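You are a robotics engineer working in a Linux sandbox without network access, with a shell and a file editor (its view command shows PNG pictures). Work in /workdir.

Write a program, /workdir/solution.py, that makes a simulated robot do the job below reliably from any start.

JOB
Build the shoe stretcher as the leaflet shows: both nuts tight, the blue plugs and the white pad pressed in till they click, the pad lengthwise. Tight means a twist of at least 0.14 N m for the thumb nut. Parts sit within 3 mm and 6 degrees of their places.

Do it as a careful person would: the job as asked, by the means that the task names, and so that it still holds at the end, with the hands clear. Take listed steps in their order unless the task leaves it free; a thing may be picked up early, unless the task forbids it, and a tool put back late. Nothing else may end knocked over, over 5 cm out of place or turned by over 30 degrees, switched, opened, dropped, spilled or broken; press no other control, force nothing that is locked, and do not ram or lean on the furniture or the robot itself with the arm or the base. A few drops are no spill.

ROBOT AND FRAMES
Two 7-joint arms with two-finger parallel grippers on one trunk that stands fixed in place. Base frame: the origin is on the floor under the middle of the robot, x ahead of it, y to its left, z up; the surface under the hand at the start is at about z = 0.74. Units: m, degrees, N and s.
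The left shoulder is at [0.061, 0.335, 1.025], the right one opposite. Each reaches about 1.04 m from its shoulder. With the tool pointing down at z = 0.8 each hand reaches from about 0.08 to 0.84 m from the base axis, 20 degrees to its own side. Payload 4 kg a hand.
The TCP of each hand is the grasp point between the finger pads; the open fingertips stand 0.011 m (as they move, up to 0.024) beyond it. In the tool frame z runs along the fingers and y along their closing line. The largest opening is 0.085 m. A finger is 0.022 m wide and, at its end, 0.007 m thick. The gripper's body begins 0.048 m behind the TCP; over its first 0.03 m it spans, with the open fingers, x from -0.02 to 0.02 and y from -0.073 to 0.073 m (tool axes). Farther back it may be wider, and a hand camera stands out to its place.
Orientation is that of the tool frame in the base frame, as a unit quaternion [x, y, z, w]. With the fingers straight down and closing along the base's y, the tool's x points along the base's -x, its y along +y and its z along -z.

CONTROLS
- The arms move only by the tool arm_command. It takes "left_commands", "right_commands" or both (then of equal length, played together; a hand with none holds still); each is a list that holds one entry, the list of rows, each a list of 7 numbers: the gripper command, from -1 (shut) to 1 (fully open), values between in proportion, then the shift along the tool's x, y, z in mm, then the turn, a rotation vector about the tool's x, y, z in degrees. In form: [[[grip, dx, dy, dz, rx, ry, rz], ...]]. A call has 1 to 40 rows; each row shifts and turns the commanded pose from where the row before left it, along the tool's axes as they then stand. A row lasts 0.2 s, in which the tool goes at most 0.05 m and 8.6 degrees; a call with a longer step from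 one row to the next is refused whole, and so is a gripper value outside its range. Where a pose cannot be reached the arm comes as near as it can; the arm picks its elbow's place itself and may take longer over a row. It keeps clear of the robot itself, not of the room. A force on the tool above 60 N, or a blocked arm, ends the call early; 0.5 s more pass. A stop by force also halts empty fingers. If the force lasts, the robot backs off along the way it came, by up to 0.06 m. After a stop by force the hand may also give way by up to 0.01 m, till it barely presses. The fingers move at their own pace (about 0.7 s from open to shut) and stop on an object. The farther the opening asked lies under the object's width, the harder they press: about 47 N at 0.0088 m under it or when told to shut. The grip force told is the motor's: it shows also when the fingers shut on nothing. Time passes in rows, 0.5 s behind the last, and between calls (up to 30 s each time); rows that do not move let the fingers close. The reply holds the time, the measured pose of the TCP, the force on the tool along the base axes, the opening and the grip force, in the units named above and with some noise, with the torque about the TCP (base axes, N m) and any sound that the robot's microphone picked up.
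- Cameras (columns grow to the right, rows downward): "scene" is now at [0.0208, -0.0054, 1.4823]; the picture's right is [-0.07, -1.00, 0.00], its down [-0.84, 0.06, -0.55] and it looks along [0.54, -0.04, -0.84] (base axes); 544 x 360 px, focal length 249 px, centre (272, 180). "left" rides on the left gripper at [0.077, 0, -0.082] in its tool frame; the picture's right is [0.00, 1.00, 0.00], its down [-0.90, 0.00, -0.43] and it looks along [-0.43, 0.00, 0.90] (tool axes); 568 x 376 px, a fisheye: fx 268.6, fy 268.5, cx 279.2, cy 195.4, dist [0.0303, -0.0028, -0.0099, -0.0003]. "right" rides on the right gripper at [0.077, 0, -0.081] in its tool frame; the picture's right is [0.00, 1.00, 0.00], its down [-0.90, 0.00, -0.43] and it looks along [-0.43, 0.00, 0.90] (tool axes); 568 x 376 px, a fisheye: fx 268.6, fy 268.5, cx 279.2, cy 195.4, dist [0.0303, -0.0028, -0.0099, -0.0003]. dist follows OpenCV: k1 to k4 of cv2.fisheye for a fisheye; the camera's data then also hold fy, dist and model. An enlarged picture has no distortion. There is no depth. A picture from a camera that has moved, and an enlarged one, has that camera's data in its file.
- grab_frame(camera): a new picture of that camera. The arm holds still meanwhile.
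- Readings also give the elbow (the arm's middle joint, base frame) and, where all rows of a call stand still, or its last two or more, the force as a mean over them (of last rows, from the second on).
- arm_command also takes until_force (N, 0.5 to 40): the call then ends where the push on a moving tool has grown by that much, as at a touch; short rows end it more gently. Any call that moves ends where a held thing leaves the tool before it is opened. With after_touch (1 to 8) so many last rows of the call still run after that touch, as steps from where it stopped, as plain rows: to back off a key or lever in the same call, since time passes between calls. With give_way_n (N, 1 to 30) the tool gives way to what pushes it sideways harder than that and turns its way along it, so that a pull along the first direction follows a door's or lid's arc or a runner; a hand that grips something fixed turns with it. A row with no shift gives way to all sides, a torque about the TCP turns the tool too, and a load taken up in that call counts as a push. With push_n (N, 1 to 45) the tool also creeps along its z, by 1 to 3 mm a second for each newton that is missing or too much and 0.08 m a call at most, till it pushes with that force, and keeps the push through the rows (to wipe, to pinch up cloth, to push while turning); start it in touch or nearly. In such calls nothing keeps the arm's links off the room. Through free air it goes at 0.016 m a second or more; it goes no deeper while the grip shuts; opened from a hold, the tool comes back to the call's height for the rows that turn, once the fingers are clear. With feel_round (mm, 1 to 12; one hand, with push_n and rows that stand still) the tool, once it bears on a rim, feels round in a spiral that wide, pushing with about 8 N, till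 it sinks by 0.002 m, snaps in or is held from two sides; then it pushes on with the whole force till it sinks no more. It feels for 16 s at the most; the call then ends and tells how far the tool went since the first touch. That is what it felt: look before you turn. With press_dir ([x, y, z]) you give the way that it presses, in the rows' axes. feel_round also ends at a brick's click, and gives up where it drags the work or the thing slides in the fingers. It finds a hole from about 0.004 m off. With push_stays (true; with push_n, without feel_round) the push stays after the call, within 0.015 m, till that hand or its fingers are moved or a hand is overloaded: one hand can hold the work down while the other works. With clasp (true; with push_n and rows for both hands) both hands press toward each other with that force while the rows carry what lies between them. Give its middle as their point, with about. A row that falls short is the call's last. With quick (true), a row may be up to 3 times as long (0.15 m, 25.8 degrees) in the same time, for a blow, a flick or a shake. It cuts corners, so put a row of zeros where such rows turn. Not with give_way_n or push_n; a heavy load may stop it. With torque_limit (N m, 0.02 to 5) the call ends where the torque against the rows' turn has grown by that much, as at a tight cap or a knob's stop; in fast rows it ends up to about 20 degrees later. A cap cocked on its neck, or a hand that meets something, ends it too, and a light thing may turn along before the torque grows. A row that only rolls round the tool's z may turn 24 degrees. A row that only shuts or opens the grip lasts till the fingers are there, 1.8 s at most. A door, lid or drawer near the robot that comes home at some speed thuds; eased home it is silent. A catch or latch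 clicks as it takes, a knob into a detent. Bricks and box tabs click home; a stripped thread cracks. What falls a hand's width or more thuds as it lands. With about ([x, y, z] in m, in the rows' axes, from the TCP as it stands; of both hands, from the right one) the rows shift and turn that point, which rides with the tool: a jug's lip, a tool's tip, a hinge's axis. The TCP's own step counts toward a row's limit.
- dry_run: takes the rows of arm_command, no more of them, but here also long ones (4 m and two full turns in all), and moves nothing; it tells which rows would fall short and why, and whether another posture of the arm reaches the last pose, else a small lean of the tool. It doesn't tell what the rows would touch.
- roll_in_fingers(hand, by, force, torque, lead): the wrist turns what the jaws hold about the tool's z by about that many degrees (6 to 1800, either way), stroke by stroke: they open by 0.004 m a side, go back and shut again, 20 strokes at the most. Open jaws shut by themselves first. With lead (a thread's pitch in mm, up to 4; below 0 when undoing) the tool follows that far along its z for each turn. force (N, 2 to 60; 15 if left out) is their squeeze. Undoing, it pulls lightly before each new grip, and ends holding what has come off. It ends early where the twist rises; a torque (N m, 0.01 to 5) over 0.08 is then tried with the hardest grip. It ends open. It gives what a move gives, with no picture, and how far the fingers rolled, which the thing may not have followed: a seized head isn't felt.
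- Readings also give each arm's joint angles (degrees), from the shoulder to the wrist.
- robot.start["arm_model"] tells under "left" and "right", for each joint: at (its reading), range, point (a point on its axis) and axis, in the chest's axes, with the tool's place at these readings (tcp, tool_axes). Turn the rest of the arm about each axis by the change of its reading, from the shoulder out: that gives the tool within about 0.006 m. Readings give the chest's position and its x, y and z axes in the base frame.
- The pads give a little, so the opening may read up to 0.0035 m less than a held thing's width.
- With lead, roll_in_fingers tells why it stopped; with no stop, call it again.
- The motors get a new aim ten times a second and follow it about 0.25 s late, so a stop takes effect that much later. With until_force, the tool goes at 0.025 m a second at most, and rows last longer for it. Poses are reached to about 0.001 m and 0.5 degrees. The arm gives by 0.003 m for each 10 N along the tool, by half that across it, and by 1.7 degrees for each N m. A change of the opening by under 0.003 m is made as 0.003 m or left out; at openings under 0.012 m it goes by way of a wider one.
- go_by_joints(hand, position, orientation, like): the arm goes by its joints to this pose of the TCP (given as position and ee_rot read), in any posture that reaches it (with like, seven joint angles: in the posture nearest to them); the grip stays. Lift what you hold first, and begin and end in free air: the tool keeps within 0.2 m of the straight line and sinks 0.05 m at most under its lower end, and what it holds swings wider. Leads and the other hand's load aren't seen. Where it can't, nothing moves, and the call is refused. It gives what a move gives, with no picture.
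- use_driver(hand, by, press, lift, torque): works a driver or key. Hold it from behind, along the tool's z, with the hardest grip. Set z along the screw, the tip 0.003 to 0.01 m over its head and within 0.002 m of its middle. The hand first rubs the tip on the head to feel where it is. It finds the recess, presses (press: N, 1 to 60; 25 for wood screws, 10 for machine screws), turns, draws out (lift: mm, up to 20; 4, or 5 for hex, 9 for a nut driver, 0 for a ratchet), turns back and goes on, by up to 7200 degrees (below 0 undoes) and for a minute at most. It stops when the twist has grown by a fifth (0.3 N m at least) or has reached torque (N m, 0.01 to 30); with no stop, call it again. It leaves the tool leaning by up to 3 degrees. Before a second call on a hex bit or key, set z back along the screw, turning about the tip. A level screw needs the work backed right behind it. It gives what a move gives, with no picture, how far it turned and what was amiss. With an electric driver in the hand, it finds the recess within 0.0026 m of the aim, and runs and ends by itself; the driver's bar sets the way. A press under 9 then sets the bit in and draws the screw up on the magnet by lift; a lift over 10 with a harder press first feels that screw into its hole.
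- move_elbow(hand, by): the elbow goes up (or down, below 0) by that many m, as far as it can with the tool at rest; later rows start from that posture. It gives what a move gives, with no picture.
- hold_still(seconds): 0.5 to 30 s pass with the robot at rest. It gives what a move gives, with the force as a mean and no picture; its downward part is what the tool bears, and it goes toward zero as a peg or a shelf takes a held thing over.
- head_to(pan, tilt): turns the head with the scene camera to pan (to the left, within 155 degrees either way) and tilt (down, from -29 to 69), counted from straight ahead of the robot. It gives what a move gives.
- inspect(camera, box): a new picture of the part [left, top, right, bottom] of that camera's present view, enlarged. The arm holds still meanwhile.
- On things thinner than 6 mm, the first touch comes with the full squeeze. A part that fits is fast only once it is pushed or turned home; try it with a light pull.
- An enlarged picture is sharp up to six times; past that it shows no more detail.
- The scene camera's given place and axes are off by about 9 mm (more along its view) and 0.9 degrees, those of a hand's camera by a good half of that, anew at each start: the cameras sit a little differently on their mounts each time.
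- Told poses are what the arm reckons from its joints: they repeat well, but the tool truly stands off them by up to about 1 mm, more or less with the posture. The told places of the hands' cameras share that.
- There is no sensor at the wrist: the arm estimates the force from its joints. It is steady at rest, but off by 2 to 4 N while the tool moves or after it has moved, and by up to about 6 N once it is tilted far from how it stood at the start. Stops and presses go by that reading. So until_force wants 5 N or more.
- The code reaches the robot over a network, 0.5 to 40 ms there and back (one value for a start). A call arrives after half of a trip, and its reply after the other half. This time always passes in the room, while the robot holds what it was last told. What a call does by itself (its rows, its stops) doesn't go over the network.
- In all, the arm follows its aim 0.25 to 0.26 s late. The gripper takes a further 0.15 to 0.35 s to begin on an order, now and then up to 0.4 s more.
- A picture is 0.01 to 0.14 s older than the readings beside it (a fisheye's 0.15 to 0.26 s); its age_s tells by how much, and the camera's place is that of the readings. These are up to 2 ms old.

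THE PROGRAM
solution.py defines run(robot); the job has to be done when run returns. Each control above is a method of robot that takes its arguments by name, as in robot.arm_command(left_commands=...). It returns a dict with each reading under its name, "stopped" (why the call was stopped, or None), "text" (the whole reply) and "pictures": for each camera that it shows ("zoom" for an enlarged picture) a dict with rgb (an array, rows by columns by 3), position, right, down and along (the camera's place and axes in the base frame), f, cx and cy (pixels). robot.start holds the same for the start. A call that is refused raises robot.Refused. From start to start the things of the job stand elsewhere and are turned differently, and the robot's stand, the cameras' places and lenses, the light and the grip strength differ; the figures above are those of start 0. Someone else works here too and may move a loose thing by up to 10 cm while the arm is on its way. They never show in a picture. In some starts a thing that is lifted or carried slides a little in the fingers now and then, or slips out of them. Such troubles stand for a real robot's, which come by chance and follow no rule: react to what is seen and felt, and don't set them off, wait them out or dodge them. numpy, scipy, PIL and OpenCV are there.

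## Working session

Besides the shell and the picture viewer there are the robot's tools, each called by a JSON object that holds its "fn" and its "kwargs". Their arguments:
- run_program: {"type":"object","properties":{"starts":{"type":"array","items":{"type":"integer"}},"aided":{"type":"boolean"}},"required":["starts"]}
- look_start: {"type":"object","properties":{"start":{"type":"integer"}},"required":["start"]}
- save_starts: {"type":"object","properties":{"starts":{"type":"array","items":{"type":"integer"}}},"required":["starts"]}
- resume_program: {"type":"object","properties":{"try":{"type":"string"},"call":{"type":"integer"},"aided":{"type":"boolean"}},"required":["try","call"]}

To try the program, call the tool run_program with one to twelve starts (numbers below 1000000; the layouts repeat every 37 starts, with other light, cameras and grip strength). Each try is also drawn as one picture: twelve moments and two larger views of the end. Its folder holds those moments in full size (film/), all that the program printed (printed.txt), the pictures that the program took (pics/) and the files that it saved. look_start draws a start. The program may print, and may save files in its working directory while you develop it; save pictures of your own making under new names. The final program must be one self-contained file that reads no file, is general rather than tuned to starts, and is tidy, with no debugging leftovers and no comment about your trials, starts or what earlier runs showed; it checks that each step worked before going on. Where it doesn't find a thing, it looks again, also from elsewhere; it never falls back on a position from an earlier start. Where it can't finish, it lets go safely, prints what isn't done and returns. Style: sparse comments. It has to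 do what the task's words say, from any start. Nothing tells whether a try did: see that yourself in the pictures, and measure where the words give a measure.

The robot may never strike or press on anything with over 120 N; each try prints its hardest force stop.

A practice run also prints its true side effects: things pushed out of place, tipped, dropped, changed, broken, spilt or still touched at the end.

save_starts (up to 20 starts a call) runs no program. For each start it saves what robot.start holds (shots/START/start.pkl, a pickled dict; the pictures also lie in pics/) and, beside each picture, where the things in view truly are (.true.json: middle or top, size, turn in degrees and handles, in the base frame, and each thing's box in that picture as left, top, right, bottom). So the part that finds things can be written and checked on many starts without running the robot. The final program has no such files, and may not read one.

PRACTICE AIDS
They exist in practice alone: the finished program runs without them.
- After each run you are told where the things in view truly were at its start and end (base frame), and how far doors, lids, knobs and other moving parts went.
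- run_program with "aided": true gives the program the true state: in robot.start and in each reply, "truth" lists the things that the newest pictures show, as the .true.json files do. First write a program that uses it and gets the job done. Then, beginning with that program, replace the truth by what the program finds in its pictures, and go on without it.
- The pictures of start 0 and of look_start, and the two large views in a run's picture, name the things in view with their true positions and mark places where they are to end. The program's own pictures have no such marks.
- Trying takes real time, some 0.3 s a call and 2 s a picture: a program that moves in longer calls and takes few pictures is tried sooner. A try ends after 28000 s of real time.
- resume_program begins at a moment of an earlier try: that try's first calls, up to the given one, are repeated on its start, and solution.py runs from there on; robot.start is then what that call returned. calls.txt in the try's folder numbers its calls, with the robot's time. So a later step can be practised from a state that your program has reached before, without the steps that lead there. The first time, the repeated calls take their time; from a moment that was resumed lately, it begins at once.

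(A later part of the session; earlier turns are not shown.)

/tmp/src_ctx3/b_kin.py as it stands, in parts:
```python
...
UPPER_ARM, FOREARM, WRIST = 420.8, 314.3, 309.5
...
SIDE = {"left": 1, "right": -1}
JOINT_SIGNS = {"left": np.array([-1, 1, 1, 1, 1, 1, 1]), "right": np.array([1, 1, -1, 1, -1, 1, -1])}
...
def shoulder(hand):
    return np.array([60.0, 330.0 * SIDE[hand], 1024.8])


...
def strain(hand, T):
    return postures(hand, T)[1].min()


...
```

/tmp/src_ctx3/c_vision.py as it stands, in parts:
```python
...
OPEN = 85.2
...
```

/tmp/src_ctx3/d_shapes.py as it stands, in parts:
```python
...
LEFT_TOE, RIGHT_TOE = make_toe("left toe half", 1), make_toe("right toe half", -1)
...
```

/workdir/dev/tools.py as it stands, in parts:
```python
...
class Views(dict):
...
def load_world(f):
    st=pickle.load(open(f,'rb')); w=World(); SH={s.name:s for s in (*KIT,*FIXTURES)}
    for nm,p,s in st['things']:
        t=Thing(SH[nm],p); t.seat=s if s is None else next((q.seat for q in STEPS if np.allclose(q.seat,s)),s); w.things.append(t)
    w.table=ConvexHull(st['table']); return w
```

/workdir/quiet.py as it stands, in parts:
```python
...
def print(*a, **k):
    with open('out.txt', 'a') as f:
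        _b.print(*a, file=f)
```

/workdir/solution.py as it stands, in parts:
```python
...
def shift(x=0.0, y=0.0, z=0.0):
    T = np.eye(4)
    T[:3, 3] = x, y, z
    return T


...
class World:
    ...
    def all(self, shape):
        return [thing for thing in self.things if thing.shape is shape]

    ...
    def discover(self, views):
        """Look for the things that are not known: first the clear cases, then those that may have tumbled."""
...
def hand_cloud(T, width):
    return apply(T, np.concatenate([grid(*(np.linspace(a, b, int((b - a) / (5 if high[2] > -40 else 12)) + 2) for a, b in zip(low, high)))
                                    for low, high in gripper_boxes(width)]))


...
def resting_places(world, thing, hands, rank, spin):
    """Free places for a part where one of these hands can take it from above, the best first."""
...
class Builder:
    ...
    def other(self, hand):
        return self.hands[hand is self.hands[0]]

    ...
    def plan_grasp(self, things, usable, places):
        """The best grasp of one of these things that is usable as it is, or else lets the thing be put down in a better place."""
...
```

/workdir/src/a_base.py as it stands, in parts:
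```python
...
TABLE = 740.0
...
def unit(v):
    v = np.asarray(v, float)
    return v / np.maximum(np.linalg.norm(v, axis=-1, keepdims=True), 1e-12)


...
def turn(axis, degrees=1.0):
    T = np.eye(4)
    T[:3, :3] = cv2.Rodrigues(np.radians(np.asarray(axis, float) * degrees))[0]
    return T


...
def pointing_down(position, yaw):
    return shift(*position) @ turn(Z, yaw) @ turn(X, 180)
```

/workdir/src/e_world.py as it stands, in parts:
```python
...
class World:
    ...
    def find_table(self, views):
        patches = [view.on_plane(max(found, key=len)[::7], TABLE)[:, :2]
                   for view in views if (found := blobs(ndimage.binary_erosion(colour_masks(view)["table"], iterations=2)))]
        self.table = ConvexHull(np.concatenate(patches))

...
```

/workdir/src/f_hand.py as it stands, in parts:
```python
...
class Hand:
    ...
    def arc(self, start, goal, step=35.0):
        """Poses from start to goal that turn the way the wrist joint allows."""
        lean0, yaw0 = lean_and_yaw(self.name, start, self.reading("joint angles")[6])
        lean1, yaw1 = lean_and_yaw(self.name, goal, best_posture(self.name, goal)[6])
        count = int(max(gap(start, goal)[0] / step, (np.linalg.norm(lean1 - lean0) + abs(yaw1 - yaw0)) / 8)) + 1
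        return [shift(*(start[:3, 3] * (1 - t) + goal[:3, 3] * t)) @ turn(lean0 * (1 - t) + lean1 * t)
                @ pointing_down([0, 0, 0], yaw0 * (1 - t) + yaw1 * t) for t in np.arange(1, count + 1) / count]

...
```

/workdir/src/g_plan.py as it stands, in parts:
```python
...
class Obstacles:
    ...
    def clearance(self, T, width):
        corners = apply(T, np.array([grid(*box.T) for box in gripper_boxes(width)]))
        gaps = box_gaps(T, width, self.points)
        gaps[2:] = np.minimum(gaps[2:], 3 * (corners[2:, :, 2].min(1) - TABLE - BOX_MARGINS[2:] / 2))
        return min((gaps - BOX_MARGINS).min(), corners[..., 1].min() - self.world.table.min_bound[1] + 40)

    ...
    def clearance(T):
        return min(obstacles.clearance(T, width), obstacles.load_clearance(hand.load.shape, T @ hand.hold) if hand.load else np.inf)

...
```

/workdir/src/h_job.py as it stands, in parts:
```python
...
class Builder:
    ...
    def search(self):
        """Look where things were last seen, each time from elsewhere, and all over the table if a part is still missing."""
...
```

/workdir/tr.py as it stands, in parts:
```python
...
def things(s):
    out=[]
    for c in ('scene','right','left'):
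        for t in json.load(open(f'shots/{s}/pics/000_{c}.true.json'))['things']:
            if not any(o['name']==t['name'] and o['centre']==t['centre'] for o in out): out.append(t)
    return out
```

```bash
cd /workdir && python3 - <<'E'
exec(open('/workdir/dev/tools.py').read())
V=Views('runs/033_start7'); w=load_world('runs/033_start7/ck_3.pkl')
m=V.meta[max(V.meta)]; print(m['n'],m['hand'],m['tool'].round(2),m['q'],strain(m['hand'],m['tool']))
class H(Hand):
    def __init__(s): s.name=m['hand']; s.opening=OPEN; s.load=None
    pose=m['tool']; width=OPEN
    def reading(s,_): return m['q']
h=H(); home=pointing_down([520, 480 * SIDE[h.name], TABLE + 210], 0); ob=Obstacles(w)
print([(round(float(strain(h.name,T)),1),round(float(ob.clearance(T,OPEN)))) for T in h.arc(h.pose,home)])
print(w.table.min_bound)
E
```

```text
56 left [[   0.79    0.49    0.38  401.19]
 [   0.44   -0.87    0.21 -108.44]
 [   0.43    0.01   -0.9  1020.75]
 [   0.      0.      0.      1.  ]] [ 90.3  41.1  50.5  68.2  -5.9  77.  -77.7] 0.04169668546146596
[(0.0, 38), (0.0, 38), (0.0, 38), (0.1, 38), (0.3, 38), (0.6, 38), (1.0, 38), (1.2, 38), (1.4, 38), (1.5, 38), (1.4, 38), (1.2, 38), (0.9, 38), (0.6, 38), (0.3, 38), (0.1, 38), (0.0, 38), (0.0, 38)]
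[ 219.5  -745.78]
```

```bash
cd /workdir && cat > /tmp/t.py <<'E'
exec(open('/workdir/dev/tools.py').read())
V=Views('runs/033_start7'); 
exec(open('runs/033_start7/solution.py').read().split('import pickle as _pk')[0]); 
w=load_world('runs/033_start7/ck_3.pkl'); w.things.remove(w.all(RIGHT_TOE)[0]); w.discover([V[55],V[56]]); t=w.all(RIGHT_TOE)[0]; print(t.centre,t.pose[2,:3])
m=V.meta[56]
class H(Hand):
    def __init__(s,n,T): s.name=n; s.opening=OPEN; s.load=None; s.T=T
    pose=property(lambda s:s.T); width=OPEN
    def reading(s,_): return m['q']
b=Builder.__new__(Builder); b.world=w; b.hands=[H('left',m['tool']),H('right',pointing_down([520,-480,950],0))]
g=b.plan_grasp([t],lambda g:True,lambda th,*r:resting_places(w,th,b.hands,*r)); print(g.hand.name,g.pose.round(2),g.cost)
h=g.hand; ob=Obstacles(w,[],[hand_cloud(b.other(h).pose,OPEN)]); goal=g.pose@shift(0,0,-50)
for hh in (65,165,230,340):
    A,B=(shift(0,0,max(TABLE+hh-T[2,3],0))@T for T in (h.pose,goal))
    print(hh,[(round(float(strain(h.name,T)),1),round(float(ob.clearance(T,OPEN)))) for T in h.arc(A,B)][::2])
E
python3 /tmp/t.py
```

```text
[516.25 -92.72 771.96] [ 0. -1.  0.]
left [[ -0.71  -0.42  -0.56 517.29]
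 [ -0.29   0.9   -0.32 -90.57]
 [  0.64  -0.07  -0.76 785.97]
 [  0.     0.     0.     1.  ]] 22.34247629641952
65 [(0.0, 38), (0.0, 38), (0.0, 38), (0.0, 38), (0.0, 38), (0.0, 38), (0.0, 38), (0.0, 38), (0.0, 38), (0.0, 38), (0.0, 38), (0.0, 38), (0.0, 38), (0.1, 38), (0.7, 38), (1.9, 36)]
165 [(0.0, 38), (0.0, 38), (0.0, 38), (0.0, 38), (0.0, 38), (0.0, 38), (0.0, 38), (0.0, 38), (0.0, 38), (0.0, 38), (0.0, 38), (0.0, 38), (0.3, 38), (0.9, 38), (2.0, 38), (inf, 38)]
230 [(0.0, 38), (0.0, 38), (0.0, 38), (0.0, 38), (0.0, 38), (0.0, 38), (0.0, 38), (0.0, 38), (0.0, 38), (0.0, 38), (0.2, 38), (0.6, 38), (1.3, 38), (2.6, 38), (inf, 38), (inf, 38)]
340 [(0.4, 38), (0.2, 38), (0.1, 38), (0.1, 38), (0.2, 38), (0.3, 38), (0.5, 38), (0.9, 38), (1.6, 38), (2.6, 38), (inf, 38), (inf, 38), (inf, 38), (inf, 38), (inf, 38), (inf, 38)]
```

```bash
cd /workdir && cat > solution.py <<'E'
def run(robot):
    print(robot.start["text"])
E
```

```text
(no output)
```

{"fn": "resume_program", "kwargs": {"try": "033_start1", "call": 414}}

```text
start 1: the program ran to its end; ended at 1283 s after 0 calls; force stops 0; side effects: st plug3 is still touched; picture: runs/034_start1/film.png
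truly, at the start (base frame, m): stretcher bar middle [0.455, -0.162, 0.771], turned 78.0 degrees; stretcher spindle middle [0.666, 0.15, 0.76], turned -90.0 degrees; left toe half middle [0.697, -0.171, 0.757], turned -83.0 degrees; right toe half middle [0.597, -0.192, 0.757], turned -95.0 degrees; heel block middle [0.763, 0.142, 0.763], turned -1.0 degrees; link plate middle [0.79, 0.328, 0.742], turned 4.0 degrees; spacer ring middle [0.502, 0.269, 0.744], turned -92.0 degrees; spacer ring middle [0.636, 0.587, 0.744], turned 27.0 degrees; thumb nut middle [0.464, 0.45, 0.746], turned 155.0 degrees; thumb nut middle [0.711, 0.251, 0.746], turned -159.0 degrees; pressure plug middle [0.568, -0.023, 0.748], turned -135.0 degrees; pressure plug middle [0.89, -0.306, 0.748], turned -43.0 degrees; pressure plug middle [0.818, -0.31, 0.748], turned 57.0 degrees; instep pad middle [0.774, -0.167, 0.752], turned -53.0 degrees
truly, at the end (base frame, m): stretcher bar middle [0.435, -0.078, 0.771], turned 85.0 degrees; stretcher spindle middle [0.434, -0.093, 0.755], turned 85.0 degrees; left toe half middle [0.418, 0.055, 0.761], turned 86.0 degrees; right toe half middle [0.474, 0.05, 0.761], turned 85.0 degrees; heel block middle [0.428, -0.155, 0.767], turned 87.0 degrees; link plate middle [0.441, -0.013, 0.788], turned 84.0 degrees; spacer ring middle [0.417, -0.011, 0.782], turned -25.0 degrees; spacer ring middle [0.465, -0.016, 0.782], turned 31.0 degrees; thumb nut middle [0.465, -0.015, 0.797], turned 152.0 degrees; thumb nut middle [0.417, -0.011, 0.797], turned -133.0 degrees; pressure plug middle [0.415, 0.055, 0.78], turned -123.0 degrees; pressure plug middle [0.471, 0.093, 0.78], turned -70.0 degrees; pressure plug middle [0.426, 0.093, 0.78], turned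 -89.0 degrees; instep pad middle [0.582, -0.03, 0.892], turned -25.0 degrees; leaflet middle [0.984, 0.19, 0.873], turned -100.0 degrees
clock: 1283.3
left_position: [0.5913, -0.0088, 0.8925]
left_ee_rot: [0.385, -0.593, 0.371, 0.602]
left_force: [-1.1, 0.1, -1.0]
left_torque: [0.03, 0.08, 0.41]
left_width: 0.0339
left_grip_force: 35.2
left_joint angles: [-3.0, 84.6, -25.2, 44.6, -55.0, 95.9, 123.4]
left_elbow: [0.4779, 0.3579, 1.0668]
right_position: [0.5459, -0.0702, 0.8929]
right_ee_rot: [0.044, 0.746, 0.629, 0.214]
right_force: [-0.1, 1.5, -4.4]
right_torque: [0.58, -0.14, 0.26]
right_width: 0.0351
right_grip_force: 0.1
right_joint angles: [-37.6, 74.9, -48.9, 118.1, -99.7, 37.2, -63.5]
right_elbow: [0.376, -0.5832, 1.1391]
right joints allow a turn about the tool's z of: [200.0, -250.0]
the right upper arm leant on something, up to 33 N
chest position: [0.0003, 0.0001, 1.0247]
chest axes: [[1.0, 0.0, -0.0001], [0.0, 1.0, -0.0001], [0.0001, 0.0001, 1.0]]
head pan, tilt: [10.9, 54.4]
hardest press of base, trunk or arm so far: 63 N
stops so far: 2
stopped in row 6 (right hand): the arm was blocked; the commanded pose is now the measured one
```

```bash
cd /workdir; ls runs/034_start1/film; python3 - <<'E'
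import cv2,glob
f=sorted(glob.glob('/workdir/runs/034_start1/film/*')); print([cv2.imread(x).shape for x in f[-3:]], cv2.imread('/workdir/runs/034_start1/film.png').shape)
E
```

```text
00_0s.png
01_23s.png
02_88s.png
03_126s.png
04_171s.png
05_248s.png
06_312s.png
07_441s.png
08_581s.png
09_833s.png
10_1203s.png
11_1283s.png
[(400, 640, 3), (400, 640, 3), (400, 640, 3)] (1000, 1280, 3)
```

View /workdir/runs/034_start1/film.png

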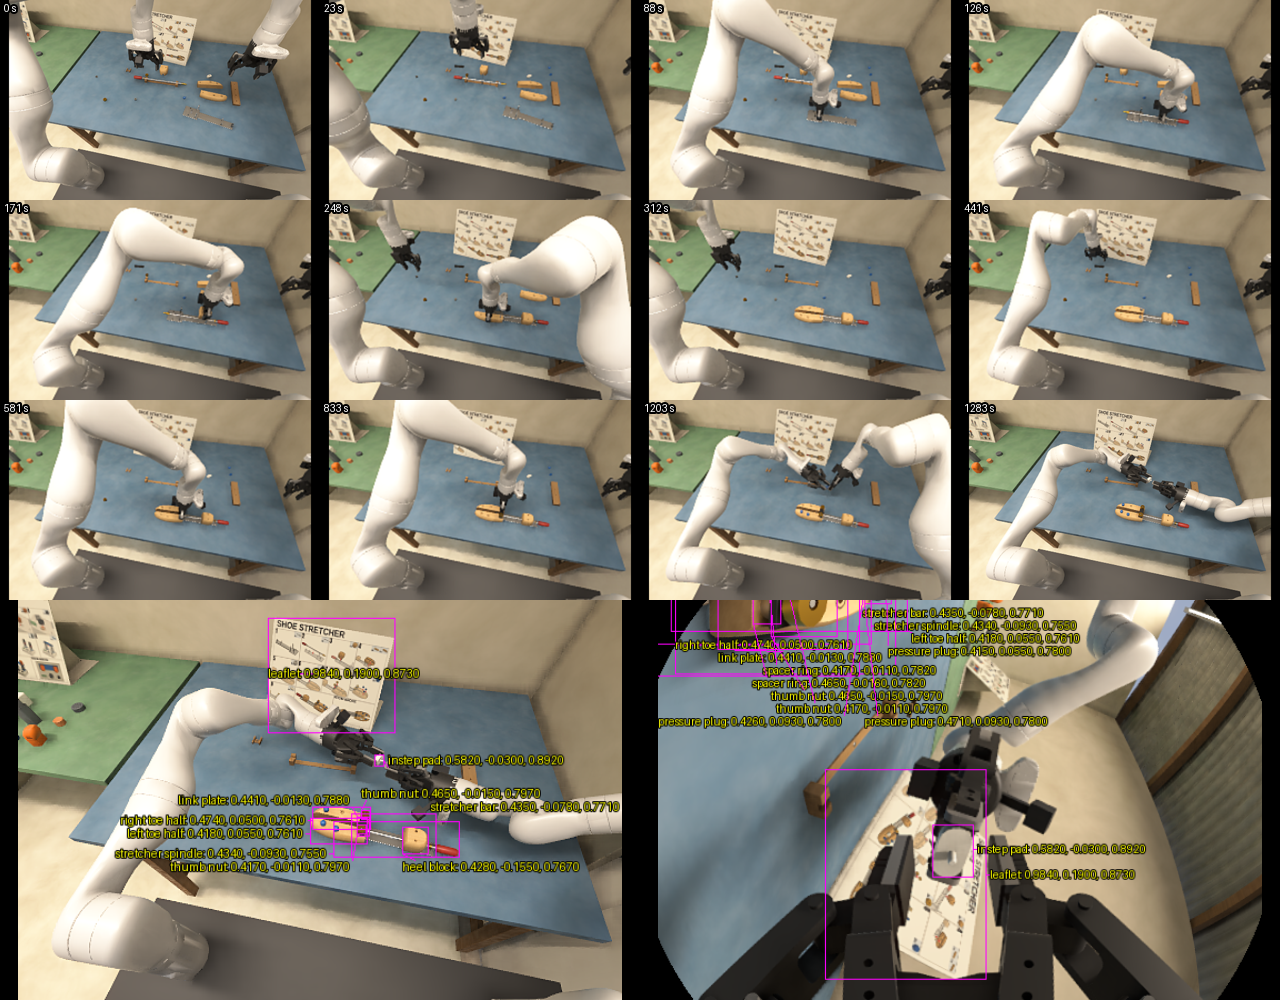

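```bash
cd /workdir && python3 - <<'E'
exec(open('/workdir/dev/tools.py').read())
import re
sys.path.insert(0,'/workdir'); from tr import things
for d in sorted(glob.glob('runs/011_*'))+['runs/008_start0']:
    V=Views(d); views=[V[n] for n in V.meta if V.meta[n]['radius']==292][:8]
    s=int(re.search(r'start(\d+)',d)[1])
    W=World(); W.find_table(views); P=W.table.points[W.table.vertices]
    print(s,W.table.min_bound.round(),W.table.max_bound.round(),'min part y',min(round(t['centre'][1]*1000) for t in things(s)), 'spindle y',[round(t['centre'][1]*1000) for t in things(s) if 'spindle' in t['name']])
for s in range(20): print(s,[round(t['centre'][1]*1000) for t in things(s) if 'spindle' in t['name']],end='; ')
E
grep -h "travel right" runs/033_start1/out.txt | sed -E 's/.*\] \[(.*)\] \[.*/\1/' | python3 -c "
import sys,numpy as np
Q=np.array([[float(x) for x in l.split()] for l in sys.stdin]); q=np.radians(Q)
print(np.sort((-330+420.8*np.sin(q[:,1])*np.sin(q[:,0])).round())[:12])"
```

```text
1 [ 269. -597.] [1058.  782.] min part y -310 spindle y [150]
11 [ 221. -648.] [1062.  747.] min part y -431 spindle y [100]
13 [ 222. -599.] [1061.  782.] min part y -378 spindle y [151]
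14 [ 222. -778.] [1060.  600.] min part y -617 spindle y [-50]
16 [ 320. -695.] [1060.  695.] min part y -501 spindle y [50]
2 [ 275. -698.] [1061.  700.] min part y -519 spindle y [50]
4 [ 219. -696.] [1060.  696.] min part y -426 spindle y [50]
5 [ 270. -743.] [1059.  644.] min part y -472 spindle y [0]
6 [ 272. -697.] [1060.  695.] min part y -503 spindle y [51]
7 [ 219. -746.] [1059.  647.] min part y -504 spindle y [0]
0 [ 220. -745.] [1058.  645.] min part y -454 spindle y [0]
0 [0]; 1 [150]; 2 [50]; 3 [51]; 4 [50]; 5 [0]; 6 [51]; 7 [0]; 8 [0]; 9 [-50]; 10 [50]; 11 [100]; 12 [0]; 13 [151]; 14 [-50]; 15 [0]; 16 [50]; 17 [100]; 18 [50]; 19 [50]; [-583. -503. -474. -466. -410. -404. -401. -400. -371. -355. -344. -336.]
```

```bash
cd /workdir && cat > dev/t_swivel.py <<'E'
exec(open('/workdir/dev/tools.py').read())
import re
def fk(h,q):
    q=q*JOINT_SIGNS[h]; R3=turn(Z,q[0])@turn(Y,q[1])@turn(Z,q[2]); R4=R3@turn(Y,q[3]); R7=R4@turn(Z,q[4])@turn(Y,q[5])@turn(Z,q[6])@turn(Z,180)
    e=shoulder(h)+UPPER_ARM*R3[:3,2]; w=e+FOREARM*R4[:3,2]; T=shift(*w+WRIST*R7[:3,2])@R7
    u=unit(w-shoulder(h)); up=unit(Z-u*u[2]); o=np.cross(up,u)*SIDE[h]; d=e-shoulder(h)
    return T,e,w,np.degrees(np.arctan2(d@o,d@up))
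if __name__=='__main__':
  for r in sys.argv[1:]:
    last={}
    for l in open(r+'/out.txt'):
        m=re.match(r'\s*travel (\w+) \[.*?\] \[(.*?)\]',l)
        if m:
            q=np.array(m[2].split(),float); T,e,w,s=fk(m[1],q)
            if abs(s)>22 or abs(T[1,2])>.5 or abs(last.get(m[1],0))>30: print(r[-2:],m[1][0],'tcp',T[:3,3].round().astype(int),'z',T[:3,2].round(1),'w',w.round().astype(int),'ey',round(e[1]),'sw',round(s),'from',round(last.get(m[1],0)),q.astype(int))
            last[m[1]]=s
E
python3 dev/t_swivel.py runs/033_start1 runs/033_start4 runs/032_start0 | sed -E 's/ +/ /g' | grep ' r tcp'
```

```text
t1 r tcp [ 699 -172 823] z [ 0. -0. -1.] w [ 696 -167 1133] ey -298 sw 23 from 4 [ 5 61 -26 51 25 72 70]
t1 r tcp [ 696 -164 823] z [-0. 0. -1.] w [ 701 -166 1133] ey -298 sw 24 from 23 [ 5 62 -27 49 24 74 71]
t1 r tcp [ 604 -186 820] z [ 0. -0. -1.] w [ 603 -185 1129] ey -336 sw 23 from -12 [ -1 50 -30 79 27 58 50]
t1 r tcp [ 619 -113 845] z [-0.4 0.9 -0.3] w [ 732 -386 936] ey -474 sw 53 from 2 [-20 86 -53 45 -13 88 124]
t1 r tcp [412 53 845] z [-0. -0. -1.] w [ 413 55 1154] ey -63 sw -22 from 53 [ 66 44 32 87 -26 57 -119]
t1 r tcp [ 663 -219 786] z [ 0.3 0.6 -0.8] w [ 559 -391 1021] ey -503 sw 31 from 21 [-29 58 -37 95 -22 19 91]
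t1 r tcp [ 668 -203 820] z [ 0. 0. -1.] w [ 668 -205 1130] ey -253 sw -2 from 31 [13 54 3 63 -3 63 49]
t1 r tcp [581 -53 853] z [-0.2 0.4 -0.9] w [ 633 -171 1134] ey -167 sw -22 from -2 [ 29 53 28 70 -48 75 -101]
t1 r tcp [577 -46 880] z [ 0.4 0.9 -0. ] w [ 444 -325 881] ey -583 sw 61 from 14 [ -37 86 -55 114 -104 36 -69]
t4 r tcp [514 47 853] z [ 0. 0. -1.] w [ 514 46 1163] ey -62 sw -25 from 5 [ 55 51 32 70 -27 66 -132]
t4 r tcp [556 -24 853] z [-0.4 0.9 -0.3] w [ 670 -297 944] ey -436 sw 40 from -4 [-15 76 -41 67 -30 72 104]
t4 r tcp [435 -25 837] z [-0. 0. -1.] w [ 436 -26 1147] ey -178 sw 2 from 40 [37 37 -3 96 2 47 57]
t4 r tcp [529 -20 829] z [-0.4 0.8 -0.4] w [ 641 -277 960] ey -384 sw 24 from -14 [ -8 68 -26 75 -40 69 87]
t4 r tcp [520 17 822] z [-0. 1. -0.] w [ 524 -293 822] ey -527 sw 61 from 13 [-28 92 -53 94 -50 42 64]
t4 r tcp [ 525 -484 952] z [ 0. -0. -1.] w [ 523 -483 1262] ey -413 sw 5 from 61 [-24 29 -9 86 5 65 14]
t0 r tcp [ 560 -255 803] z [-0. -0. -1.] w [ 563 -254 1113] ey -452 sw 41 from 0 [159 -54 127 92 48 60 4]
t0 r tcp [ 509 -499 944] z [ 0. -0. -1.] w [ 508 -495 1253] ey -522 sw 30 from 41 [129 -36 129 89 30 69 -5]
t0 r tcp [ 566 -239 813] z [-0. -0. -1.] w [ 567 -236 1123] ey -356 sw 18 from 30 [ -5 45 -26 90 24 51 20]
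t0 r tcp [528 99 836] z [-0.2 0.4 -0.9] w [ 580 -20 1117] ey -255 sw 35 from 18 [ 12 59 -42 68 13 56 27]
t0 r tcp [ 522 -490 952] z [-0. -0. -1.] w [ 522 -486 1262] ey -441 sw 11 from 35 [-32 30 -21 86 12 66 8]
t0 r tcp [ 563 -355 809] z [ 0. 0. -1.] w [ 563 -356 1118] ey -506 sw 39 from 11 [-32 52 -51 93 46 58 114]
t0 r tcp [512 100 837] z [-0.2 0.4 -0.9] w [ 570 -17 1118] ey -149 sw -2 from 39 [ 33 52 3 70 -32 60 -124]
t0 r tcp [ 760 -452 821] z [ 0.1 -0.1 -1. ] w [ 742 -434 1129] ey -344 sw -23 from 4 [ -2 67 25 37 -21 75 -120]
t0 r tcp [532 102 881] z [0. 1. 0.] w [ 526 -208 880] ey -401 sw 41 from 21 [ -10 77 -40 95 -83 52 -104]
t0 r tcp [523 102 880] z [0. 1. 0.] w [ 520 -207 879] ey -401 sw 41 from 41 [ -10 77 -40 96 -83 52 -104]
t0 r tcp [ 523 -491 948] z [-0. -0. -1.] w [ 524 -488 1258] ey -467 sw 18 from 41 [-38 32 -31 86 18 67 3]
```

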